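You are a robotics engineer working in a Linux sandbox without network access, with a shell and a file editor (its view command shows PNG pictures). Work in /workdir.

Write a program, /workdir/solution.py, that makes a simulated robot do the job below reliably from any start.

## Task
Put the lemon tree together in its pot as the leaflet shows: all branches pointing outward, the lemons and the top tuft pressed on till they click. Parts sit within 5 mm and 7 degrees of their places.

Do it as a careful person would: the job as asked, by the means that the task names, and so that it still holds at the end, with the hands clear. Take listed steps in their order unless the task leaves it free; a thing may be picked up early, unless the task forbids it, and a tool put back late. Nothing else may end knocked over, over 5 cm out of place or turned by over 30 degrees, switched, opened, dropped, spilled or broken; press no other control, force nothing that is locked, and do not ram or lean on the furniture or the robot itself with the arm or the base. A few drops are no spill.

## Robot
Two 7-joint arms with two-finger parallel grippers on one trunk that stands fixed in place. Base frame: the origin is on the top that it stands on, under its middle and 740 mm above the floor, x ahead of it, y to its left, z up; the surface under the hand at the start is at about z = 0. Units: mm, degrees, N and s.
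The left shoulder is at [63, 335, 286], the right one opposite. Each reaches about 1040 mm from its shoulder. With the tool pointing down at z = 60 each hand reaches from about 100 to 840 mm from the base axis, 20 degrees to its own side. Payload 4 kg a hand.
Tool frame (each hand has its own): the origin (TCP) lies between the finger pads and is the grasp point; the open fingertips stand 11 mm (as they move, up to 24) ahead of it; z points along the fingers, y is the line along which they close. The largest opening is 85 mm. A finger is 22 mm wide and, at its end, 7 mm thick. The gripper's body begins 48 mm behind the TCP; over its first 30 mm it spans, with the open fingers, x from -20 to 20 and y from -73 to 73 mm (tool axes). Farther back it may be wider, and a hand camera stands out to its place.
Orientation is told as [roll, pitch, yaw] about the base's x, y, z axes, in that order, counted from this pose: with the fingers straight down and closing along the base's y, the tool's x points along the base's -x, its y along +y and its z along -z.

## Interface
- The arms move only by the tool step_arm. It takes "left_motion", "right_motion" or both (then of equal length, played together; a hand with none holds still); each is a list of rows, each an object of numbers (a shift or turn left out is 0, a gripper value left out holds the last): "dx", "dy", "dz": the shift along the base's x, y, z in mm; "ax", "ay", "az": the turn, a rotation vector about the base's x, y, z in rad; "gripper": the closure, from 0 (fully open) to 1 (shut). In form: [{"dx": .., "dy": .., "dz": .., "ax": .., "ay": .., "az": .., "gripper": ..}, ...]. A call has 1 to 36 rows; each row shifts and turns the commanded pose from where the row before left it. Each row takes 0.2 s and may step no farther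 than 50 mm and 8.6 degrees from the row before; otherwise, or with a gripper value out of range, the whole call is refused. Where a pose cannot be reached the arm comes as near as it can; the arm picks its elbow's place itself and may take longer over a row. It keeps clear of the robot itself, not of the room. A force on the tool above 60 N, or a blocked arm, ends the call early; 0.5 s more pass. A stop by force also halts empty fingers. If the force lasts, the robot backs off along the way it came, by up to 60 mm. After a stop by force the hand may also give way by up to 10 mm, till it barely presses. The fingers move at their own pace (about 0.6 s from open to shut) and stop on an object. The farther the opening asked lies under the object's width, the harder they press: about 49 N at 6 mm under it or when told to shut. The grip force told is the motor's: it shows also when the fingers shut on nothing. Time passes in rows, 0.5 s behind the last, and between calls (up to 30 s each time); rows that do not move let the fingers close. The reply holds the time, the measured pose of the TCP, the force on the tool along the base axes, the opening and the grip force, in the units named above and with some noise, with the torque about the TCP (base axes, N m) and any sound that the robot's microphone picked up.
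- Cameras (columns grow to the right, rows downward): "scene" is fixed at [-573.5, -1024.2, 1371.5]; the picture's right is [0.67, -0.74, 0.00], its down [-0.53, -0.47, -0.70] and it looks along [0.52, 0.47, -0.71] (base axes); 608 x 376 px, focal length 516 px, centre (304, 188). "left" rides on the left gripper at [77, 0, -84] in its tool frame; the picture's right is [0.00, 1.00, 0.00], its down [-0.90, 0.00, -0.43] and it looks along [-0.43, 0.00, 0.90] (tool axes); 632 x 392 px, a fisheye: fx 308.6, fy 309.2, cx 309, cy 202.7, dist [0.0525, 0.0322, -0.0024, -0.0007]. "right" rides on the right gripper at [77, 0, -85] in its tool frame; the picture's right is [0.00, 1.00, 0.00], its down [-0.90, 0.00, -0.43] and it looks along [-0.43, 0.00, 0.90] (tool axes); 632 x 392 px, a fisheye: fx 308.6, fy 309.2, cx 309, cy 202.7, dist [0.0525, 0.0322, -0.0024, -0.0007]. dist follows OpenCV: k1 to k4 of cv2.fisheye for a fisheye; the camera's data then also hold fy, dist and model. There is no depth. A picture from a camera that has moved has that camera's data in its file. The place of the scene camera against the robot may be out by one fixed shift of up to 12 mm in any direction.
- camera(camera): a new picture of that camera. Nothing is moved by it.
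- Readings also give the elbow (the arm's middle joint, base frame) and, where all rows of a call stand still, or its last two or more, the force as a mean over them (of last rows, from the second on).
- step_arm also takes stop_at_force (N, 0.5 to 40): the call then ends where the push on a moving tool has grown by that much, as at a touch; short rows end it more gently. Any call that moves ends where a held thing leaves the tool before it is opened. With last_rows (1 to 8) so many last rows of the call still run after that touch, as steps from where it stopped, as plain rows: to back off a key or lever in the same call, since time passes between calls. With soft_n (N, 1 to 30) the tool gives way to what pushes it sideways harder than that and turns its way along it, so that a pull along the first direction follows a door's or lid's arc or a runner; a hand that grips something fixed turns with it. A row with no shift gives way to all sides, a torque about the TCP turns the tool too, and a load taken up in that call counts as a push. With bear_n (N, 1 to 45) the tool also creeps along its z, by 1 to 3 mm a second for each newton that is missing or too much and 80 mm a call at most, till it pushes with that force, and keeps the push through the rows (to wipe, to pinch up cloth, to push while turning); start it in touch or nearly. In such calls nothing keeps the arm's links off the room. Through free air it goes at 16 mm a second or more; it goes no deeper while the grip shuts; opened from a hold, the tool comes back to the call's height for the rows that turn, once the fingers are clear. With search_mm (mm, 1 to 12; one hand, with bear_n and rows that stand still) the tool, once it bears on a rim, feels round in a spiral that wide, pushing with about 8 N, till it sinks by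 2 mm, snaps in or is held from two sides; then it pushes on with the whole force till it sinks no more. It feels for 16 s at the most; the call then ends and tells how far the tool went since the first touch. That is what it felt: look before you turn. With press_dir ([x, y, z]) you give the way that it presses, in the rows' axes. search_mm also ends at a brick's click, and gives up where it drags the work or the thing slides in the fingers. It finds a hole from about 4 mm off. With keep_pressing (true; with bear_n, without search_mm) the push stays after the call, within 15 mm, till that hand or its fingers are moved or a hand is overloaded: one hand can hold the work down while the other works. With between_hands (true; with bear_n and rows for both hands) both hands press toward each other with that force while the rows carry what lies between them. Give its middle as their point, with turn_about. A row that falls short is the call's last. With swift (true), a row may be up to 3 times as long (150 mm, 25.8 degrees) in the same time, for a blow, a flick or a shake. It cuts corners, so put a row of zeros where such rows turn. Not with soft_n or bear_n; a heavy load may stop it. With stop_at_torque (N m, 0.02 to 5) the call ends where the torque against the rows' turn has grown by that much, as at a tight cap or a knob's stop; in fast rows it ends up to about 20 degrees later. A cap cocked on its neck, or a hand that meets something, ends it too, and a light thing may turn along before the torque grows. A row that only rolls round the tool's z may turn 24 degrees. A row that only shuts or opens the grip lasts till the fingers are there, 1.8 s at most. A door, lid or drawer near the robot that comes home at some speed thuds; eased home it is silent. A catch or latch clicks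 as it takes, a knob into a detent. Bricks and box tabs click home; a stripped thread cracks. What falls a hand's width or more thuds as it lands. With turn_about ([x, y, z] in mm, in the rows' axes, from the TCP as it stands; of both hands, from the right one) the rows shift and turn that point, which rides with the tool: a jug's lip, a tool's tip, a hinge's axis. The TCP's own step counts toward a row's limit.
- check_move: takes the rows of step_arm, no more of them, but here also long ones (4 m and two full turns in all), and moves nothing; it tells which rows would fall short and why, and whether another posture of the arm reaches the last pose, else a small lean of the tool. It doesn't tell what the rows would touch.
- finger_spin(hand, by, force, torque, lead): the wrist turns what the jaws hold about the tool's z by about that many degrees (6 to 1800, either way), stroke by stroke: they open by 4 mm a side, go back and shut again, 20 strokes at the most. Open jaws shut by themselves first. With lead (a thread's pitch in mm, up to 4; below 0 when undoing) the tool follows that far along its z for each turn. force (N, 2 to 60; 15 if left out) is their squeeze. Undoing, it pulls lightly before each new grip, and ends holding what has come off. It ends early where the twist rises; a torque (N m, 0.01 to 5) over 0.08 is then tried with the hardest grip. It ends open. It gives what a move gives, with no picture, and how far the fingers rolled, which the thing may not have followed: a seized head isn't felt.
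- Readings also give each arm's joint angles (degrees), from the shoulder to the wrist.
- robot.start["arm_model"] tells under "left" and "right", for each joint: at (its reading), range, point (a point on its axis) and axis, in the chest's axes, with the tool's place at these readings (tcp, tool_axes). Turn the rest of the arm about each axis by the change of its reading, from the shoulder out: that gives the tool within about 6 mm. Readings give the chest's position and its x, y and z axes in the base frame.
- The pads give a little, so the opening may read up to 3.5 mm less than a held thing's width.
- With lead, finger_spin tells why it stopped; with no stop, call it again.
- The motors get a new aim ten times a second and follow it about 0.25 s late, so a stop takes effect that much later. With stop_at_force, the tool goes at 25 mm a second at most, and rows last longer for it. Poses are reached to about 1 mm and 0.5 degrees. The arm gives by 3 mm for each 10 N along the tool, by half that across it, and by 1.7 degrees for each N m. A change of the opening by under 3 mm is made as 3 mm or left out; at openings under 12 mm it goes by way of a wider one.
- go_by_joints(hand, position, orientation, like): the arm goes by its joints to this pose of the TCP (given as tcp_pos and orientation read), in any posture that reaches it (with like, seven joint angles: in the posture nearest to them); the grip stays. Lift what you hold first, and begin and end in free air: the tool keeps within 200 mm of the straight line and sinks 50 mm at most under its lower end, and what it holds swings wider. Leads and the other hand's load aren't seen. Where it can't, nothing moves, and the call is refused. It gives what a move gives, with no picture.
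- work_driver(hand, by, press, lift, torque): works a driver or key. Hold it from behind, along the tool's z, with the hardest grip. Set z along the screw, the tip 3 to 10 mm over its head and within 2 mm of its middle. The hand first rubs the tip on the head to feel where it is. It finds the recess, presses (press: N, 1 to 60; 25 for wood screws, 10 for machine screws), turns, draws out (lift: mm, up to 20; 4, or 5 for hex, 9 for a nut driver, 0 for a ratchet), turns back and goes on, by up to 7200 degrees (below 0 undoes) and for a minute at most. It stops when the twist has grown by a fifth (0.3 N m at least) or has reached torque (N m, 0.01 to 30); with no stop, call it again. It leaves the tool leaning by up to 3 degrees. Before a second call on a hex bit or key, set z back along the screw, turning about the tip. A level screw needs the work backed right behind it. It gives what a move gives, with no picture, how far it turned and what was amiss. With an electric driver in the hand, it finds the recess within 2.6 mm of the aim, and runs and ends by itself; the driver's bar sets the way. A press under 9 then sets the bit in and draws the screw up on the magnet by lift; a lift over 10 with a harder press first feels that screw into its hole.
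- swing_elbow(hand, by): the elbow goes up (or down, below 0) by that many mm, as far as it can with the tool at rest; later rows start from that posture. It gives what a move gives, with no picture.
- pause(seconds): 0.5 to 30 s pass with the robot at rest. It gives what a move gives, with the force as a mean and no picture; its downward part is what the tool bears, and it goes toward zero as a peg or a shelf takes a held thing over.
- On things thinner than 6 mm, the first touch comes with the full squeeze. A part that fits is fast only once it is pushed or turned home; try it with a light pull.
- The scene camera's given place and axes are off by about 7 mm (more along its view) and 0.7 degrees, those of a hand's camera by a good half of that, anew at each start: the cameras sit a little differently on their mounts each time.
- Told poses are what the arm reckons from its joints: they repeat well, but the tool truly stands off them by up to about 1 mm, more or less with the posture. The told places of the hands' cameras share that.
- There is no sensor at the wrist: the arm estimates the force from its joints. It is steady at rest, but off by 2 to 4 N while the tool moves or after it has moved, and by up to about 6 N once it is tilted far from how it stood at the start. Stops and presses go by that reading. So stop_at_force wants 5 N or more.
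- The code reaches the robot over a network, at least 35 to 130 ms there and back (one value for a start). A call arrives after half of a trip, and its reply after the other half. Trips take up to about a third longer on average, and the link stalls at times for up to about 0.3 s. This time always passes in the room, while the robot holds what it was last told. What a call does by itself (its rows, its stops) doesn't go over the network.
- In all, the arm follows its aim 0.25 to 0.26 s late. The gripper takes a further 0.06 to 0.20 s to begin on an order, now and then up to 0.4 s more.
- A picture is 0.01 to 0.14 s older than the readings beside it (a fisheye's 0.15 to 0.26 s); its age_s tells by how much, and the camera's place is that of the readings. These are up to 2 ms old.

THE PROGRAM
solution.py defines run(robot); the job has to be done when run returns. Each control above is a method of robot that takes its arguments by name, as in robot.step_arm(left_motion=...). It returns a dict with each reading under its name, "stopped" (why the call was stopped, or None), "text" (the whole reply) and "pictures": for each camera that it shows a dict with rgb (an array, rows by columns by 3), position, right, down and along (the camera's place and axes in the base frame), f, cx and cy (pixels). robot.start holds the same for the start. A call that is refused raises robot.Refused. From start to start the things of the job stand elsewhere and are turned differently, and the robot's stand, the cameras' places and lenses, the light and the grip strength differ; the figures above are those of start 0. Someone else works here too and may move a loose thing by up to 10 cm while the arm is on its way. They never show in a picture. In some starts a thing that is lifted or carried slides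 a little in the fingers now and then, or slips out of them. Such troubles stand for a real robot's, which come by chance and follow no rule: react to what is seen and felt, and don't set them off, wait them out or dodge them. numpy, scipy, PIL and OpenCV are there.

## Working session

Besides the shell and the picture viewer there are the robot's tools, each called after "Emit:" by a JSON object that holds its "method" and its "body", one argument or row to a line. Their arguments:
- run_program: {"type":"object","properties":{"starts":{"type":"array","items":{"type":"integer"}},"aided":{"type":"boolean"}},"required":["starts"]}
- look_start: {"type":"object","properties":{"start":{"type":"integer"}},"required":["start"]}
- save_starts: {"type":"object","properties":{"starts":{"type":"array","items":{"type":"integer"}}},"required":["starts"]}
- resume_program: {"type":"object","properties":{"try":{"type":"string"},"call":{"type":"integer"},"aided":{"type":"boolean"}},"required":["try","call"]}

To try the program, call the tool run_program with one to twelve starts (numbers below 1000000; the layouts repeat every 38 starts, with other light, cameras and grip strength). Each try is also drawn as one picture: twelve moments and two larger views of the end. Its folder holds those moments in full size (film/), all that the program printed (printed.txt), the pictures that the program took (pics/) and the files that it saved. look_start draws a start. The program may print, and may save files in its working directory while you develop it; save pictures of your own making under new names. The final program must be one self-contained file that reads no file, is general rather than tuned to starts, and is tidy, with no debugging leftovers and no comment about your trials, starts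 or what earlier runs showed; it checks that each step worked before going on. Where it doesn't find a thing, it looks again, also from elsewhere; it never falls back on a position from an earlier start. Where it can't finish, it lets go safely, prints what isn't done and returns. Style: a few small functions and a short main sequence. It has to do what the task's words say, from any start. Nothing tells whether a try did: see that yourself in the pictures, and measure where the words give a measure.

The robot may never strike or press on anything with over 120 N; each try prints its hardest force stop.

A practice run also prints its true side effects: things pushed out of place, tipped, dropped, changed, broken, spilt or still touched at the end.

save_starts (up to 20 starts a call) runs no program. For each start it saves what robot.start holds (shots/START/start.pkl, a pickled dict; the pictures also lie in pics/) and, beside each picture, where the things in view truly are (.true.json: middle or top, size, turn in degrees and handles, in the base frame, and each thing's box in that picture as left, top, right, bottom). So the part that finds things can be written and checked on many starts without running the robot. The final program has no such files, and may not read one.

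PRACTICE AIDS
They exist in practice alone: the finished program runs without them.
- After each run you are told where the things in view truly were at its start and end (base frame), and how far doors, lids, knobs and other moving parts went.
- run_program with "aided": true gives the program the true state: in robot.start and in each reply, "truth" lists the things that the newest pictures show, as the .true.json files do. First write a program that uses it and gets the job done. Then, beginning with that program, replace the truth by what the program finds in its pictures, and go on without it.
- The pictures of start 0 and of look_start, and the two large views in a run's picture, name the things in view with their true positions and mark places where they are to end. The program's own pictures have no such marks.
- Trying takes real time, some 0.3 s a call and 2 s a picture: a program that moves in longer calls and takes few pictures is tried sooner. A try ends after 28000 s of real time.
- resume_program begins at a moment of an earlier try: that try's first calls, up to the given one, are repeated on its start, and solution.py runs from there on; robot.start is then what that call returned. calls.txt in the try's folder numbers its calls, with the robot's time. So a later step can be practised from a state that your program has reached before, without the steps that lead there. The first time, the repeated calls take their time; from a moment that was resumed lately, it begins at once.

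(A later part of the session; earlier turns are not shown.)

```bash
cd /workdir && cat src/s00_geom.py src/s10_kin.py src/s15_shape.py src/s20_view.py
```

```text
import collections
import contextlib
import functools
import itertools

import cv2
import numpy as np
from scipy import ndimage
from scipy.spatial import cKDTree
from scipy.spatial.transform import Rotation

HANDS = ("left", "right")
SIDES = {"left": 1, "right": -1}
X, Y, Z = np.eye(3)
DOWN = np.diag([-1.0, 1.0, -1.0])


class Setback(Exception):
    """A step did not work; it may be tried again."""


class NoWay(Setback):
    """An arm cannot get to a posture."""


# ---------------------------------------------------------------- poses (4 x 4, mm)

def unit(v):
    v = np.asarray(v, float)
    return v / np.maximum(np.linalg.norm(v, axis=-1, keepdims=True), 1e-9)


def pose(rot=np.eye(3), pos=(0, 0, 0)):
    rot, pos = np.asarray(rot, float), np.asarray(pos, float)
    out = np.zeros(np.broadcast_shapes(rot.shape[:-2], pos.shape[:-1]) + (4, 4))
    out[..., :3, :3], out[..., :3, 3], out[..., 3, 3] = rot, pos, 1
    return out


def spin(vec):
    """Rotation matrices of rotation vectors."""
    vec = np.asarray(vec, float)
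    return Rotation.from_rotvec(vec.reshape(-1, 3)).as_matrix().reshape(vec.shape[:-1] + (3, 3))


def turn(axis, degrees):
    return pose(spin(np.radians(degrees)[..., None] * unit(axis)))


def shift(vec):
    return pose(pos=vec)


def inv(frame):
    back = np.swapaxes(frame[..., :3, :3], -1, -2)
    return pose(back, -(back @ frame[..., :3, 3:])[..., 0])


def apply(frame, points):
    """Points (n, 3) or one point carried by one frame or by a stack of frames."""
    points = np.asarray(points, float)
    if points.ndim == 1:
        return frame[..., :3, :3] @ points + frame[..., :3, 3]
    return points @ np.swapaxes(frame[..., :3, :3], -1, -2) + frame[..., None, :3, 3]


def rotvec(rot):
    return Rotation.from_matrix(rot.reshape(-1, 3, 3)).as_rotvec().reshape(rot.shape[:-2] + (3,))


def gap(a, b):
    """The shift and the rotation vector, both in base axes, that lead from pose a to pose b."""
    return b[..., :3, 3] - a[..., :3, 3], rotvec(b[..., :3, :3] @ np.swapaxes(a[..., :3, :3], -1, -2))


def apart(a, b):
    """How far two poses differ, in mm and degrees."""
    step, twist = gap(a, b)
    return np.linalg.norm(step, axis=-1), np.degrees(np.linalg.norm(twist, axis=-1))


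def frame_from(z, y, pos=(0, 0, 0)):
    """The frame with this z axis and a y axis as near to y as may be."""
    z = unit(z)
    x = unit(np.cross(y, z))
    return pose(np.stack(np.broadcast_arrays(x, np.cross(z, x), z), -1), pos)


def wrap(angle, period=2 * np.pi):
    return (angle + period / 2) % period - period / 2
from s00_geom import *


# ---------------------------------------------------------------- arm kinematics

def euler_zyz(rot, sign):
    """Angles a, b, c with rot = Rz(a) Ry(b) Rz(c), where b has the given sign."""
    return (np.arctan2(sign * rot[..., 1, 2], sign * rot[..., 0, 2]),
            sign * np.arccos(np.clip(rot[..., 2, 2], -1, 1)),
            np.arctan2(sign * rot[..., 2, 1], -sign * rot[..., 2, 0]))


class Arm:
    """Forward and inverse kinematics of one arm; joint angles are in rad."""

    def __init__(self, model, chest):
        self.limits = np.radians(model["range"])
        self.points, self.axes, back = [], [], shift(chest)
        for point, axis, at in zip(np.array(model["point"]), unit(model["axis"]), model["at"]):
            self.points.append(apply(back, point))
            self.axes.append(back[:3, :3] @ axis)
            back = back @ shift(point) @ turn(axis, -at) @ shift(-point)
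        self.tool = back @ frame_from(model["tool_axes"][2], model["tool_axes"][1], model["tcp"])
        self.points, self.axes = np.array(self.points), np.array(self.axes)
        self.signs = np.sign(self.axes.sum(1))
        self.shoulder = np.r_[self.points[0, :2], self.points[1, 2]]
        self.upper, self.fore, self.hand = np.diff(np.r_[self.points[[1, 3, 5], 2], self.tool[2, 3]])

    def chain(self, q):
        """Joint points, joint axes and the tool's pose."""
        rot, pos, points, axes = np.eye(3), np.zeros(q.shape[:-1] + (3,)), [], []
        for i, (point, axis) in enumerate(zip(self.points, self.axes)):
            cross = np.cross(np.eye(3), axis)
            angle = q[..., i, None, None]
            points.append(rot @ point + pos)
            rot = rot @ (np.eye(3) + np.sin(angle) * cross + (1 - np.cos(angle)) * (cross @ cross))
            axes.append(rot @ axis)
            pos = points[-1] - rot @ point
        return np.stack(points, -2), np.stack(axes, -2), pose(rot, pos) @ self.tool

    def polish(self, q, target, rounds=3):
        """The postures next to q that reach the targets, and how far they stay off."""
        for _ in range(rounds):
            points, axes, tool = self.chain(q)
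            step, twist = gap(tool, target)
            jac = np.concatenate([np.cross(axes, tool[..., None, :3, 3] - points) / 300, axes], -1)
            miss = np.concatenate([step / 300, twist], -1)[..., None]
            q = q + (jac @ np.linalg.solve(np.swapaxes(jac, -1, -2) @ jac + 1e-4 * np.eye(6), miss))[..., 0]
        mm, degrees = apart(self.chain(q)[2], target)
        return q, mm + degrees

    def postures(self, targets, swivels=np.arange(-90, 91, 15)):
        """For n tool poses, (n, m, 7) postures that about reach them; NaN where none does."""
        reach = (targets[:, :3, 3] - self.hand * targets[:, :3, 2] - self.shoulder)[:, None]
        length = np.linalg.norm(reach, axis=-1)
        with np.errstate(invalid="ignore"):
            bend = np.arccos((length ** 2 - self.upper ** 2 - self.fore ** 2) / (2 * self.upper * self.fore))
        rise = np.nan_to_num(np.arctan2(self.fore * np.sin(bend), self.upper + self.fore * np.cos(bend)))
        along = unit(reach)
        side = unit(np.cross(Z, along))
        angle = np.radians(swivels)[None, :, None]
        hinge = np.cos(angle) * side + np.sin(angle) * np.cross(along, side)
        limb = np.cos(rise)[..., None] * along + np.sin(rise)[..., None] * np.cross(along, hinge)
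        upper = frame_from(limb, hinge)[..., :3, :3]
        fore = upper @ spin(np.nan_to_num(bend)[..., None] * Y)
        wrist = np.swapaxes(fore, -1, -2) @ (targets[:, None, :3, :3] @ self.tool[:3, :3].T)
        found = [np.stack(np.broadcast_arrays(*euler_zyz(upper, a), bend, *euler_zyz(wrist, b)), -1)
                 for a in (1, -1) for b in (1, -1)]
        return np.concatenate(found, 1) * self.signs

    def margin(self, q):
        """Degrees left to the nearest joint limit."""
        room = np.minimum(q - self.limits[:, 0], self.limits[:, 1] - q).min(-1)
        return np.nan_to_num(np.degrees(room), nan=-99)
from s10_kin import *


# ---------------------------------------------------------------- shapes

BARK, LEAF, PEEL, WOOD, MOSS, DARK, PLAIN = range(7)


def ring(radius, sides=24):
    angle = np.arange(sides) * 2 * np.pi / sides
    return radius * np.c_[np.cos(angle), np.sin(angle), np.zeros(sides)]


def square(width, depth=None):
    return np.array([[1, 1, 0], [-1, 1, 0], [-1, -1, 0], [1, -1, 0]]) * [width / 2, (depth or width) / 2, 0]


def spread(a, b, spacing):
    """Evenly spaced points on the segments from a to b, and the segment that each lies on."""
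    counts = np.maximum(1, np.ceil(np.linalg.norm(b - a, axis=1) / spacing)).astype(int)
    index = np.repeat(np.arange(len(a)), counts)
    share = (np.arange(len(index)) - np.repeat(np.cumsum(counts) - counts, counts) + 0.5) / counts[index]
    return a[index] + share[:, None] * (b - a)[index], index, share, counts[index]


def thin_out(points, spacing):
    """Indices of one point for each cell of this size."""
    cells = np.floor(points / spacing).astype(np.int64) @ [1 << 40, 1 << 20, 1]
    return np.unique(cells, return_index=True)[1]


def cover(grid, spacing):
    """Points all over a grid of quadrangles."""
    a, b, c, d = (v.reshape(-1, 3) for v in (grid[:-1, :-1], grid[1:, :-1], grid[:-1, 1:], grid[1:, 1:]))
    left, i, share, _ = spread(a, b, spacing * 0.7)
    points = spread(left, c[i] + share[:, None] * (d - c)[i], spacing * 0.7)[0]
    return points[thin_out(points, spacing)]


def scattered(points, count):
    """So many of the points, as far from each other as may be."""
    chosen, dist = [], np.linalg.norm(points - points.mean(0), axis=1)
    for _ in range(count):
        chosen.append(points[np.argmax(dist)])
        dist = np.minimum(dist, np.linalg.norm(points - chosen[-1], axis=1))
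    return np.array(chosen)


class Shape:
    """A rigid form: coloured surface points, and edge samples that show where their two faces part."""

    def __init__(self, grain=1.5):
        self.grain, self.cores, self.halo = grain, {}, []
        self.points, self.colours = np.zeros((0, 3)), np.zeros(0, int)
        self.edges, self.edge_colours = np.zeros((0, 5, 3)), np.zeros(0, int)

    def balls(self):
        centres = self.points[thin_out(self.points, 6)]
        return np.c_[centres, np.full(len(centres), 2.5)]

    def probes(self):
        """Points well inside the form and just outside it, with their colours and weights."""
        main, halo = min(self.cores), np.concatenate(self.halo)
        halo = halo[cKDTree(self.points).query(halo)[0] > 6]
        groups = [(scattered(np.concatenate(core), 20), colour, 1 / len(self.cores)) for colour, core in self.cores.items()]
        groups.append((scattered(halo, 20), main, -0.5))
        points, colours, weights = zip(*groups)
        return np.concatenate(points), np.repeat(colours, 20), np.repeat(weights, 20) / 20

    def add_edges(self, a, b, out, face1, face2, colour):
        a, b, out, face1, face2 = (v.reshape(-1, 3) for v in np.broadcast_arrays(a, b, out, face1, face2))
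        place, i, _, counts = spread(a, b, 1.7 * self.grain)
        rows = np.stack([place, (b - a)[i] / counts[:, None], out[i], face1[i], face2[i]], 1)
        self.edges = np.concatenate([self.edges, rows])
        self.edge_colours = np.r_[self.edge_colours, np.full(len(rows), colour)]

    def add_surface(self, grid, colour):
        points = cover(grid, self.grain)
        self.points, self.colours = np.r_[self.points, points], np.r_[self.colours, np.full(len(points), colour)]

    def skin(self, rings, colour):
        """A closed body through a row of rings, which run anticlockwise about its length."""
        rings = np.array(rings, float)
        centres = rings.mean(1, keepdims=True)
        if colour in (BARK, PEEL):
            self.cores.setdefault(colour, []).append(cover(0.55 * rings + 0.45 * centres, 3))
            self.halo.append(cover(rings + 9 * unit(rings - centres), 5))
        rings = np.concatenate([rings[:1] * 0.01 + centres[:1] * 0.99, rings, rings[-1:] * 0.01 + centres[-1:] * 0.99])
        ahead = np.roll(rings, -1, 1)
        self.add_surface(np.concatenate([rings, rings[:, :1]], 1), colour)
        if colour != PLAIN:
            faces = unit(np.cross(ahead[1:] - rings[:-1], rings[1:] - ahead[:-1]))
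            beside = np.roll(faces, 1, 1)[1:-1]
            self.add_edges(rings[1:-2], rings[2:-1], faces[1:-1] + beside, faces[1:-1], beside, colour)
            self.add_edges(rings[1:-1], ahead[1:-1], faces[:-1] + faces[1:], faces[:-1], faces[1:], colour)
        return self

    def lathe(self, profile, colour, at=(0, 0, 0), sides=24):
        return self.skin([ring(radius, sides) + z * Z + at for z, radius in profile], colour)

    def box(self, low, high, colour):
        low, high = np.array(low, float), np.array(high, float)
        base = square(*(high - low)[:2]) + (low + high) / 2 * [1, 1, 0]
        return self.skin([base + low[2] * Z, base + high[2] * Z], colour)

    def tenon(self, width, length, chamfer):
        return self.skin([square(width - 2 * chamfer) - length * Z, square(width) - (length - 2 * chamfer) * Z,
                          square(width)], BARK)

    def stem(self, path):
        """A round stem through rows of x, z and radius."""
        centres = np.array([[x, 0, z] for x, z, _ in path], float)
        frames = frame_from(np.gradient(centres, axis=0), Y, centres)
        return self.skin([apply(frame, ring(row[2], 16)) for frame, row in zip(frames, path)], BARK)

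    def mark(self, outline, dark_inside=True, face=Z):
        """The border between a dark and a light patch on a level face."""
        ahead = np.roll(outline, -1, 0)
        out = np.cross(ahead - outline, Z) * (1 if dark_inside else -1)
        self.add_edges(outline, ahead, out, face, -face, DARK)
        return self

    def leaf(self, base, tip, width, arch, roll=0.0, cup=0.0):
        """A pointed leaf, arched along its midrib and cupped across it."""
        base, tip = np.array(base, float), np.array(tip, float)
        side, up = (frame_from(tip - base, np.cross(Z, tip - base)) @ turn(Z, roll))[:3, [1, 0]].T * [[1], [-1]]
        t, across = np.linspace(0, 1, 13)[:, None, None], np.linspace(-1, 1, 5)[None, :, None]
        half = width / 2 * np.sin(np.pi * t ** 0.85) ** 0.8
        grid = base + t * (tip - base) + 4 * t * (1 - t) * arch * up + half * (across * side + cup * abs(across) * up)
        self.add_surface(grid, LEAF)
        self.cores.setdefault(LEAF, []).append(grid[2:10, 2])
        for rim, sign in ((grid[:, 0], -1), (grid[:, -1], 1)):
            self.add_edges(rim[1:-1], rim[2:], sign * side, up, -up, LEAF)
        return self
from s10_kin import *


# ---------------------------------------------------------------- pictures

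class Shot:
    """A hand camera's picture, with the tools' poses and the robot's body at that time."""

    def __init__(self, picture, hand, tools, body, mounts):
        self.hand, self.tools, self.body, self.mounts = hand, tools, body, mounts
        self.rgb = np.ascontiguousarray(picture["rgb"], np.uint8)
        self.size = np.array(self.rgb.shape[1::-1])
        self.told = frame_from(picture["along"], picture["down"], picture["position"])
        self.focal = np.array([picture["f"], picture.get("fy", picture["f"])])
        self.centre = np.array([picture["cx"], picture["cy"]])
        self.dist = np.r_[np.asarray(picture["dist"])[::-1], 1]
        self.maps, self.shake = None, np.zeros(6)

    @property
    def camera(self):
        return self.told @ self.mounts[self.hand] @ pose(spin(self.shake[3:]), self.shake[:3])

    def project(self, points, camera=None):
        """Pixels and distances of points in the base frame."""
        camera = self.camera if camera is None else camera
        local = (points - camera[:3, 3]) @ camera[:3, :3]
        radius = np.maximum(np.hypot(local[..., 0], local[..., 1]), 1e-6)
        angle = np.minimum(np.arctan2(radius, local[..., 2]), 1.5)
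        scale = angle * np.polyval(self.dist, angle ** 2) / radius
        return local[..., :2] * scale[..., None] * self.focal + self.centre, np.hypot(radius, local[..., 2])

    def inside(self, pixels, border=0):
        return ((pixels >= border) & (pixels <= self.size - 1 - border)).all(-1)

    def rays(self, step):
        """The lines of sight, in base axes, of every so many pixels."""
        flat = (np.stack(np.meshgrid(*(np.arange(0, n, step) for n in self.size)), -1) - self.centre) / self.focal
        angles = np.linspace(0, 1.4, 200)
        angle = np.interp(np.linalg.norm(flat, axis=-1), angles * np.polyval(self.dist, angles ** 2), angles)[..., None]
        return np.concatenate([unit(flat) * np.sin(angle), np.cos(angle)], -1) @ self.camera[:3, :3].T

    def ground(self, step):
        """Where those lines meet the table's plane."""
        rays, eye = self.rays(step), self.camera[:3, 3]
        return eye + rays * eye[2] / np.maximum(-rays[..., 2:], 1e-3)

    def robot_depth(self):
        """How far away the robot's own body is in each cell of the picture."""
        rays, centres = self.rays(CELL).astype(np.float32), self.body[:, :3] - self.camera[:3, 3]
        depth, dist = np.full(rays.shape[:2], 1e4, np.float32), np.linalg.norm(centres, axis=1)
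        ahead = (centres @ self.camera[:3, 2] + self.body[:, 3] > 0.3 * dist) & (dist > self.body[:, 3] + 12)
        for centre, far, radius in zip(centres[ahead], dist[ahead], self.body[ahead, 3]):
            hit = rays @ centre.astype(np.float32) > np.sqrt(far ** 2 - (radius + 1) ** 2)
            depth[hit] = np.minimum(depth[hit], far - radius - 8)
        return depth


CELL = 3
SHADES = 56


def sample(image, pixels):
    """An image's values at an (n, m, 2) array of pixels."""
    return cv2.remap(image, pixels.astype(np.float32), None, cv2.INTER_LINEAR, borderMode=cv2.BORDER_REPLICATE) / np.float32(1)
```

```bash
cd /workdir && cat src/s25_fit.py src/s30_parts.py src/s35_body.py
```

```text
from s20_view import *
from s15_shape import *


# ---------------------------------------------------------------- fitting shapes to pictures

def cells_of(shot, pixels):
    cells = np.clip((pixels / CELL + 0.5).astype(int), 0, (shot.size - 1) // CELL)
    return cells[..., 1], cells[..., 0]


def depth_map(shot, things, camera=None):
    """How far away the robot or the nearest of these things is in each cell of the picture."""
    depth = np.full_like(shot.robot_depth, 1e4)
    for thing in things:
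        pixels, dist = shot.project(apply(thing.shown(shot.tools), thing.shape.points), camera)
        keep = shot.inside(pixels)
        np.minimum.at(depth, cells_of(shot, pixels[keep]), dist[keep].astype(np.float32))
    return np.minimum(cv2.morphologyEx(depth, cv2.MORPH_OPEN, np.ones((3, 3))), shot.robot_depth)


def visible(shot, pixels, dist, depth, slack):
    return shot.inside(pixels, 5) & (dist < depth[cells_of(shot, pixels)] + slack)


def outline(shot, shape, frame, camera, depth):
    """The shape's edges that this picture should show: places, outward normals, lengths in pixels, colours."""
    back = np.linalg.inv(frame)
    sight = shape.edges[:, 0] - apply(back, camera[:3, 3])
    facing = np.einsum("nfk,nk->nf", shape.edges[:, 3:], unit(sight))
    keep = (facing[:, 0] * facing[:, 1] < 0) & ((shape.edge_colours != DARK) | (facing[:, 0] < -0.3))
    edges, colours = shape.edges[keep], shape.edge_colours[keep]
    across = np.cross(unit(sight[keep]), edges[:, 1])
    normals = unit((across * np.sign((across * edges[:, 2]).sum(1))[:, None]) @ back[:3, :3])
    places = apply(frame, edges[:, 0])
    pixels, dist = shot.project(places, camera)
    seen = visible(shot, pixels, dist, depth, 12)
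    if seen.any():
        # An edge in front of the shape's own colour does not show.
        zoom = shot.focal[0] / np.median(dist)
        behind = cKDTree(np.c_[shot.project(apply(frame, shape.points), camera)[0], 99 * shape.colours], balanced_tree=False)
        beside = shot.project(places + normals * (shape.grain + 1.5 / zoom), camera)[0]
        seen &= behind.query(np.c_[beside, 99 * colours], distance_upper_bound=0.7 * shape.grain * zoom)[0] > 99
    return places[seen], normals[seen], (np.linalg.norm(across, axis=1) * shot.focal[0] / dist)[seen], colours[seen]


def find_edges(shot, camera, places, normals, colours, reach):
    """How many pixels outward from each place its edge really lies, and how clear that edge is."""
    pixels, dist = shot.project(places, camera)
    step = (shot.project(places + normals * dist[:, None] / shot.focal[0], camera)[0] - pixels)[:, None]
    offsets = np.arange(-reach - 3, reach + 4.0)
    profile = np.zeros((len(places), len(offsets)), np.float32)
    for colour in np.unique(colours):
        rows = colours == colour
        profile[rows] = sample(shot.maps[colour], pixels[rows, None] + offsets[:, None] * step[rows]) / SHADES
    drop = ndimage.correlate1d(profile, np.array([1, 2, 1, 0, -1, -2, -1]) / 4, axis=1)[:, 3:-3]
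    best = np.argmax(np.minimum(drop, 0.7 + 0.1 * drop) * (1 - 0.5 * (offsets[3:-3] / reach) ** 2), 1)
    found, clear = offsets[3:-3][best], np.clip(2.5 * drop[np.arange(len(best)), best] - 0.5, 0, 1)
    for _ in range(2):
        rgb = sample(shot.rgb, pixels[:, None] + (found[:, None] + np.arange(-2.5, 2.6, 0.5))[..., None] * step)
        outer = rgb[:, -2:].mean(1)
        contrast = rgb[:, :2].mean(1) - outer
        share = np.einsum("nsk,nk->ns", rgb[:, 2:-2] - outer[:, None], contrast) / ((contrast ** 2).sum(1)[:, None] + 1)
        found = found + np.clip(0.5 * share.sum(1) - 1.75, -1, 1)
    return found, clear * np.clip(np.linalg.norm(contrast, axis=1) / 25, 0, 1)


def nudged(frame, change, pivot=(0, 0, 0)):
    """The frame after a shift and a small turn about the pivot."""
    return shift(change[:3] + pivot) @ pose(spin(change[3:])) @ shift(-np.asarray(pivot)) @ frame


def levers(frame, places, normals, pivot=(0, 0, 0)):
    """How far each place moves along its normal with shifts and turns in this frame's axes."""
    normals = normals @ frame[:3, :3]
    return np.c_[normals, np.cross(apply(inv(frame), places) - pivot, normals)]


def edge_terms(shot, camera, thing, pivot, depth, reach):
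    """A thing's edge offsets in one picture, their weights, and their levers for the thing and for the camera."""
    places, normals, lengths, colours = outline(shot, thing.shape, thing.shown(shot.tools), camera, depth)
    if len(places) < 6:
        return None
    offsets, clear = find_edges(shot, camera, places, normals, colours, reach)
    normals = normals * shot.focal[0] / np.linalg.norm(places - camera[:3, 3], axis=1)[:, None]
    home = shot.tools[thing.hand] if thing.hand else np.eye(4)
    return offsets, clear * np.minimum(lengths, 4) / 4, levers(home, places, normals, pivot), -levers(camera, places, normals)


def robust_step(terms, state, slack, scale):
    """The change of the state that best explains the edge offsets, with little heed to stray ones."""
    step = np.zeros(len(state))
    for _ in range(5):
        normal, pull = np.diag(slack ** -2), -state * slack ** -2
        for columns, offsets, weights, jac in terms:
            weighted = jac.T * weights / (1 + ((offsets - jac @ step[columns]) / scale) ** 2)
            normal[np.ix_(columns, columns)] += weighted @ jac
            pull[columns] += weighted @ offsets
        step = np.linalg.solve(normal, pull)
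    return step


def play(mm, degrees):
    """How far a pose may be off, along and about its three axes."""
    return np.r_[np.broadcast_to(mm, 3), np.radians(np.broadcast_to(degrees, 3))] + 1e-6


def fit(shots, free, things, reach=6, shake=None, mount=play(0, 0)):
    """Moves the free things (each with its play) till their outlines lie on the pictures' edges.

    A tuple of things moves as one. Each picture's camera may be off by its shake, which it keeps if that is given;
    with a play for the mount the cameras are calibrated too.
    """
    groups = [group if isinstance(group, tuple) else (group,) for group in free]
    pivots, starts = [group[0].middle() for group in groups], {thing: thing.frame for group in groups for thing in group}
    slack = np.concatenate([*free.values(), *(shake or [play(0.4, 0.06)] * len(shots)), mount, mount])
    state, block = np.zeros((len(slack) // 6, 6)), np.arange(len(slack)).reshape(-1, 6)
    state[len(free):-2] = [shot.shake for shot in shots]
    behind = [depth_map(shot, [thing for thing in things if thing not in starts]) for shot in shots]
    for span in np.maximum(2, np.round(reach * 0.62 ** np.arange(3 + int(np.log2(reach)))).astype(int)):
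        terms = []
        for k, shot in enumerate(shots):
            own, mounted = len(free) + k, HANDS.index(shot.hand) - 2
            camera = shot.told @ shot.mounts[shot.hand] @ nudged(np.eye(4), state[own] + state[mounted])
            depth = np.minimum(behind[k], depth_map(shot, starts, camera))
            for i, thing in ((i, thing) for i, group in enumerate(groups) for thing in group):
                found = edge_terms(shot, camera, thing, pivots[i] + state[i, :3], depth, span)
                if found:
                    terms.append((block[[i, own, mounted]].ravel(), *found[:2], np.hstack([*found[2:], found[3]])))
        state += robust_step(terms, state.ravel(), slack, 0.25 * span).reshape(-1, 6)
        for group, change, pivot in zip(groups, state, pivots):
            for thing in group:
                thing.frame = nudged(starts[thing], change, pivot)
    for shot, change in zip(shots, state[len(free):] if shake else ()):
        shot.shake = change
    for hand, change in zip(HANDS, state[-2:]):
        shots[0].mounts[hand] = shots[0].mounts[hand] @ nudged(np.eye(4), change)


def agreement(shots, thing, things):
    """The share of a thing's outline in these pictures that has an edge of its colour, and that outline's length."""
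    met = total = 0
    for shot in shots:
        depth = depth_map(shot, {thing, *things})
        places, normals, lengths, colours = outline(shot, thing.shape, thing.shown(shot.tools), shot.camera, depth)
        if len(places):
            offsets, clear = find_edges(shot, shot.camera, places, normals, colours, 3)
            near = abs(offsets) < 1.2 + 0.8 * shot.focal[0] / np.linalg.norm(places - shot.camera[:3, 3], axis=1)
            met, total = met + (lengths * near * (clear > 0.2)).sum(), total + lengths.sum()
    return met / max(total, 1), total
from s25_fit import *


# ---------------------------------------------------------------- the kit, as measured (mm)

def quarter_turns(frame, start=0):
    return turn(Z, start + 90 * np.arange(4)) @ frame


def with_sockets(shape, sockets, width):
    for socket in sockets:
        shape.mark(apply(socket, square(width)))
    return shape


def with_leaves(shape, base, rows):
    """Leaves from one base: rows of tip, width, arch, roll and cup; those off the middle come in pairs."""
    for (x, y, z), width, arch, roll, cup in rows:
        for side in (1, -1) if y else (1,):
            shape.leaf(base, (x, side * y, z), width, arch, side * roll, cup)
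    return shape


def peg_shape():
    return Shape().skin([square(6.2), square(7.8) + 1.6 * Z, square(7.8) + 27.3 * Z], BARK)


def pot_shape():
    shape = Shape(2.5).lathe([(0, 56), (62, 64), (63, 67), (78, 67), (78, 61), (72, 61)], PLAIN)
    shape.add_surface(np.array([ring(r, 48) + 74 * Z for r in (17, 60)]), MOSS)
    shape.cores[MOSS], shape.halo = [ring(52) + 74 * Z], [ring(76) + 74 * Z]
    return with_sockets(shape.mark(ring(15.8) + POT_SOCKET[:3, 3], False), [POT_SOCKET], 14)


def thick_shape():
    shape = Shape().tenon(14, 33.5, 1.5)
    shape.lathe([(0, 11.8), (9, 10.4), (43, 9.5), (49.6, 12.7), (55.8, 23.75), (77, 23.75)], BARK)
    return with_sockets(with_sockets(shape, [THIN_SOCKET], 10.55), BRANCH_SOCKETS, 8.55)


def thin_shape():
    shape = Shape().tenon(10, 22, 1.4).lathe([(0, 7.75), (28.4, 7.5), (37.7, 12.9), (44.3, 20.8), (65.1, 20.8)], BARK)
    shape.lathe([(65.1, 6.1), (95.1, 6.1)], BARK).lathe([(95.1, 3), (107.7, 3), (109.2, 1.5)], BARK)
    return with_sockets(shape, SPRIG_SOCKETS, 8.6)


def branch_shape():
    shape = peg_shape().stem([(0, 27.7, 5.5), (5, 31.8, 5.6), (12, 34.9, 5.6), (30, 33.7, 5.6), (66, 33.9, 5.6)])
    shape.lathe([(33, 4.2), (43.6, 8.9)], LEAF, (69.3, 0, 0), 16).lathe([(43.6, 2.8), (56.4, 2.8)], LEAF, (69.3, 0, 0), 12)
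    return with_leaves(shape, (69.8, 0, 32.4), [((125.2, 0, 26.2), 25.5, 6.9, 0, 0.2),
                                                ((105, 35.9, 20.3), 25.7, 6.6, 8, 0.2),
                                                ((73, 39.8, 10.2), 25.3, 6.5, 13, 0.16)])


def sprig_shape():
    shape = peg_shape().stem([(0, 27.9, 5.05), (6, 35.8, 5.05), (14, 41.1, 5.05), (28, 46.8, 5.05), (45.8, 52.1, 5.05)])
    shape.lathe([(58, 3), (65, 7)], PLAIN, (48, 0, 0), 8)
    return with_leaves(shape, (45.9, 0, 52.3), [((97.3, 0, 53.6), 23.6, 6.4, 0, 0.2),
                                                ((81.3, 28.1, 69.7), 23.6, 6.5, 7.7, 0.13),
                                                ((79.4, 23.8, 28.4), 23.7, 7.6, 8.5, 0.02)])


def lemon_shape():
    return Shape().lathe([(0, 4.5), (2, 9.8), (6, 14.9), (12, 18.9), (20, 21.3), (28, 22.3), (36, 21.8), (44, 19.1),
                          (50, 15.4), (54, 10.7), (58, 5.6), (61, 3.8), (62, 1)], PEEL).mark(ring(3.3, 12), face=-Z)


def tuft_shape():
    shape = Shape().lathe([(0.5, 7.2), (2.5, 7.9), (28, 7.9), (33.8, 5.7)], BARK)
    for angle in (0, 120, 240):
        shape.leaf((0, 0, 32.3), apply(turn(Z, angle), (23.9, 0, 74)), 21, 4.6, 0, 0.16)
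        shape.leaf((0, 0, 31.7), apply(turn(Z, angle + 60), (12.2, 0, 83.7)), 21.6, 4.9, 0, 0.24)
    return shape


POT_SOCKET = shift([0, 0, 74.5])
THIN_SOCKET = shift([0, 0, 77])
BRANCH_SOCKETS = quarter_turns(shift([15.9, 0, 77]))
SPRIG_SOCKETS = quarter_turns(shift([13.6, 0, 65.1]), 45)
LEMON_SEAT = shift([69.3, 0, 43.6])
TUFT_SEAT = shift([0, 0, 95.1])
# The corner of the room, in the leaflet's frame.
WALLS = (788, 620, 0)

SHAPES = {"pot": pot_shape(), "thick trunk": thick_shape(), "thin trunk": thin_shape(), "branch": branch_shape(),
          "sprig": sprig_shape(), "lemon": lemon_shape(), "tuft": tuft_shape(),
          "rack": Shape(3).box((-160, -75, 0), (160, 75, 30), WOOD),
          "leaflet": Shape(6).skin([[(578, y, 0), (728, y, 262), (783, y, 0)] for y in (-213, 213)], PLAIN),
          "unseen": Shape(12).skin([[(-110, y, 0), (-110, y, 140), (658, y, 140), (728, y, 262), (783, y, 0)]
                                    for y in (-900, 900)], PLAIN)}
from s30_parts import *


# ---------------------------------------------------------------- the robot's body, as balls (x, y, z, radius)

CAMERA = frame_from([-0.431, 0, 0.902], [-0.902, 0, -0.431], [77, 0, -84.5])


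def chain_of_balls(a, b, radius, count, offsets=((0, 0, 0),)):
    centres = (np.linspace(a, b, count)[:, None] + np.array(offsets)).reshape(-1, 3)
    return np.c_[centres, np.full(len(centres), radius)]


def knuckle_angle(width):
    return np.arccos((width / 2 - 4.9) / 57.15)


def finger_tip(width):
    """How far the fingertips stand ahead of the TCP at this opening."""
    return 57.15 * np.sin(knuckle_angle(width)) - 32


def finger_balls(width):
    tip, side, crank = finger_tip(width), width / 2, knuckle_angle(width) - np.radians(56)
    pivot = np.array([0, side + 7.8, tip - 45.3])
    elbow, lever = pivot + (0, 18, -5.5), (0, 30.6 + 31.8 * np.cos(crank), 31.8 * np.sin(crank) - 83.4)
    finger = np.concatenate([
        chain_of_balls((0, side + 3.5, tip - 3.2), (0, side + 3.5, tip - 34), 3.6, 7, np.outer([-7.7, -2.6, 2.6, 7.7], X)),
        chain_of_balls((0, side + 7.5, tip - 11), (0, side + 7.5, tip - 38), 5.5, 5, np.outer([-4, 4], X)),
        chain_of_balls(pivot, elbow, 7.5, 3, np.outer([-7, 7], X)),
        chain_of_balls(elbow, lever, 8, 6, np.outer([-7, 7], X)),
        chain_of_balls(pivot, (0, 12.7, -77.4), 7, 7, np.outer([-13, 0, 13], X))])
    return np.r_[finger, finger * [1, -1, 1, 1]]


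PALM = np.concatenate([
    chain_of_balls((0, -11, -64), (0, 11, -64), 16, 2), chain_of_balls((0, -42, -84), (0, 42, -84), 15, 5),
    np.c_[ring(26, 8) - 112 * Z, np.full(8, 14)], chain_of_balls((0, 0, -135), (0, 0, -195), 41, 3),
    chain_of_balls((-42, 0, -94), (-42, 0, -108), 21, 2), chain_of_balls((58, -28, -152), (58, 28, -152), 21, 3),
    chain_of_balls((45, 0, -118), (62, 0, -110), 9, 2), [[81, 0, -97, 21]]])
POLE = np.concatenate([chain_of_balls((-70, 0, 60), (0, 0, 50), 48, 3), chain_of_balls((15, 0, 110), (65, 0, 120), 35, 3),
                       chain_of_balls((0, 0, 140), (-184, 0, 741), 30, 18), chain_of_balls((-184, 0, 760), (-110, 0, 850), 60, 3)])


def hand_balls(width):
    return np.r_[finger_balls(width), PALM]


def carry(frame, balls):
    centres = apply(frame, balls[:, :3])
    return np.concatenate([centres, np.broadcast_to(balls[:, 3:], centres.shape[:-1] + (1,))], -1)


def link_balls(arm, q):
    """Balls along the upper arm (6), the forearm (6) and the wrist (2)."""
    points, _, tool = arm.chain(q)
    shoulder, elbow, wrist = (points[..., i, None, :] for i in (1, 3, 5))
    centres = np.concatenate([shoulder + np.r_[0.2, np.linspace(0.42, 1, 5)][:, None] * (elbow - shoulder),
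                              elbow + np.linspace(0.17, 1, 6)[:, None] * (wrist - elbow),
                              apply(tool, np.outer([-270, -230], Z))], -2)
    radii = np.broadcast_to(np.repeat([62.0, 54, 47], [6, 6, 2])[:, None], centres.shape[:-1] + (1,))
    return np.concatenate([centres, radii], -1), tool


def column_balls(arm):
    return chain_of_balls(arm.shoulder * [1, 1, 0.03], arm.shoulder, 53, 9)


def robot_balls(arms, states):
    """The whole robot, given each hand's joint angles and opening."""
    balls = [POLE]
    for hand, (q, width) in states.items():
        links, tool = link_balls(arms[hand], q)
        balls += [column_balls(arms[hand]), links, carry(tool, hand_balls(width))]
    return np.concatenate(balls)


def ball_gap(a, b):
    """The least gap between each set of balls in a and the balls b."""
    dist = (a[..., :3] ** 2).sum(-1)[..., None] - 2 * a[..., :3] @ np.swapaxes(b[..., :3], -1, -2)
    dist = np.sqrt(np.maximum(dist + (b[..., :3] ** 2).sum(-1)[..., None, :], 0))
    return ((dist - b[..., None, :, 3]).min(-1) - a[..., 3]).min(-1)


class Space:
    """What a moving arm has to keep clear of: the table, the walls, things and the rest of the robot."""

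    def __init__(self, points, balls, corner):
        fine = balls[:, 3] < 10
        self.tree, self.fingers = cKDTree(points, balanced_tree=False), cKDTree(balls[fine, :3])
        self.balls, self.coarse, self.corner = balls, balls[~fine], corner

    def gap(self, balls, limit=40):
        """The least gap around each set of balls, up to the limit."""
        if balls[..., 0].size > 20000:
            return np.concatenate([self.gap(half, limit) for half in np.array_split(balls, 2)])
        centres, radii = balls[..., :3], balls[..., 3]
        heights, from_walls = centres[..., 2], self.corner - centres[..., :2]
        free = np.minimum.reduce([heights + 1.5, from_walls.min(-1), np.maximum(heights - 300, (OWN_ROOM - from_walls).min(-1))])
        for group, bound in ((radii <= 16, 16), (radii > 16, 62)):
            for tree, room in ((self.tree, 0), (self.fingers, ROBOT_ROOM + 7)):
                near = tree.query(centres[group], distance_upper_bound=bound + limit + room)[0]
                free[group] = np.minimum(free[group], near - room)
        return np.minimum((free - radii).min(-1), np.minimum(ball_gap(balls, self.coarse) - ROBOT_ROOM, limit))

    def link_gap(self, arm, q, limit=40):
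        return self.gap(link_balls(arm, q)[0][..., 1:, :], limit)

    def arm_gap(self, arm, q, load, limit=40):
        """The least gap around an arm in these postures, with these balls riding on its tool."""
        links, tool = link_balls(arm, q)
        riding = carry(tool, load)
        around = self.gap(np.concatenate([links[..., 1:, :], riding], -2), limit)
        return np.minimum(around, ball_gap(riding, links[..., :6, :]))


ROBOT_ROOM = 12
# Farther from the walls than this, the arms keep high, over whatever may stand beside the table.
OWN_ROOM = (1120, 1750)


# ---------------------------------------------------------------- choosing postures and ways

SWIVELS = np.arange(-75, 76, 15)


def posture_costs(arm, tools, q_now=None, laziness=1):
    """The postures that about reach these tool poses, and what each costs (inf if it is of no use)."""
    q = arm.postures(tools, SWIVELS)
    degrees = np.degrees(np.nan_to_num(q))
    room = np.minimum(arm.margin(q), np.minimum(abs(degrees[..., 5]), degrees[..., 3] - 10))
    cost = (np.tile(SWIVELS, 4) / 45) ** 2 + (np.maximum(0, 25 - room) / 8) ** 2 + 2.0 * (degrees[..., 1] < -25)
    cost += 1.5 * (degrees[..., 5] < 0)
    if q_now is not None:
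        cost += laziness * abs(degrees - np.degrees(q_now)).max(-1) / 50 + 1.5 * (degrees[..., 5] * q_now[5] < 0)
    return q, np.where(room > 8, cost, np.inf)


def clear_posture(arm, space, tools, q_now=None, laziness=1):
    """Postures along a short row of tool poses that keep the links clear, and their cost; or None."""
    q, cost = (v[0] for v in posture_costs(arm, tools[:1], q_now, laziness))
    order = np.argsort(cost)[:min(10, np.isfinite(cost).sum())]
    if not len(order):
        return None
    rows, good = [q[order]], np.ones(len(order), bool)
    for tool in tools:
        row, miss = arm.polish(rows[-1], tool, 4)
        good &= (miss < 0.5) & (arm.margin(row) > 5) & (abs(row[:, 5]) > 0.1) & (row[:, 3] > 0.25)
        good &= space.link_gap(arm, row, 20) > 12
        rows.append(row)
    return (np.array(rows[1:])[:, np.argmax(good)], cost[order][np.argmax(good)]) if good.any() else None


def sweep(a, b, step=0.035):
    return np.linspace(a, b, int(abs(b - a).max() / step) + 2)


def route(arm, space, load, start, end, rng, direct=True):
    """Postures from start to end with clear, straight ways between them, grown at random from both; None if none is found."""
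    ends = np.array([start, end])
    end_gaps = space.arm_gap(arm, ends, load)

    def reach(a, b):
        """The last posture from a to b that leaves room, which may be less near the ends."""
        way = sweep(a, b)
        need = np.minimum(25, (end_gaps - 2 + 50 * abs(way[:, None] - ends).max(-1)).min(-1))
        for k in range(1, len(way), 6):
            tight = space.arm_gap(arm, way[k:k + 6], load, 26) < need[k:k + 6]
            if tight.any():
                return way[max(0, k + np.argmax(tight) - 2)]
        return b

    def extend(tree, target):
        way = tree[np.argmin(np.linalg.norm([way[-1] - target for way in tree], axis=1))]
        last = reach(way[-1], target)
        if last is target or abs(last - way[-1]).max() > 0.05:
            tree.append(way + [last])
            return last

    def shortened(way, whole=True):
        k = next(k for k in range(len(way) - 2 + whole, 0, -1) if k == 1 or reach(way[0], way[k]) is way[k])
        return way[:1] + (shortened(way[k:]) if way[k + 1:] else way[k:])

    if direct and reach(start, end) is end:
        return [start, end]
    trees = [[start]], [[end]]
    for count in range(1500):
        own, far = sorted(trees, key=len)[::1 if count % 4 else -1]
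        target = own[rng.integers(len(own))][-1] + rng.normal(size=7) * rng.uniform(0.1, 0.4)
        last = extend(own, target) if arm.margin(target) > 10 else None
        if last is not None and extend(far, last) is last:
            return shortened(trees[0][-1] + trees[1][-1][-2::-1], direct)
    return None


def legs(arm, a, b):
    """The way from a to b, cut into pieces on which the tool keeps near its straight line."""
    places = arm.chain(np.linspace(a, b, 15))[2][:, :3, 3]
    bow = np.linalg.norm(places - np.linspace(places[0], places[-1], 15), axis=1).max()
    if bow < 130 and places[:, 2].min() > places[[0, -1], 2].min() - 25:
        return [b]
    return legs(arm, a, (a + b) / 2) + legs(arm, (a + b) / 2, b)
```

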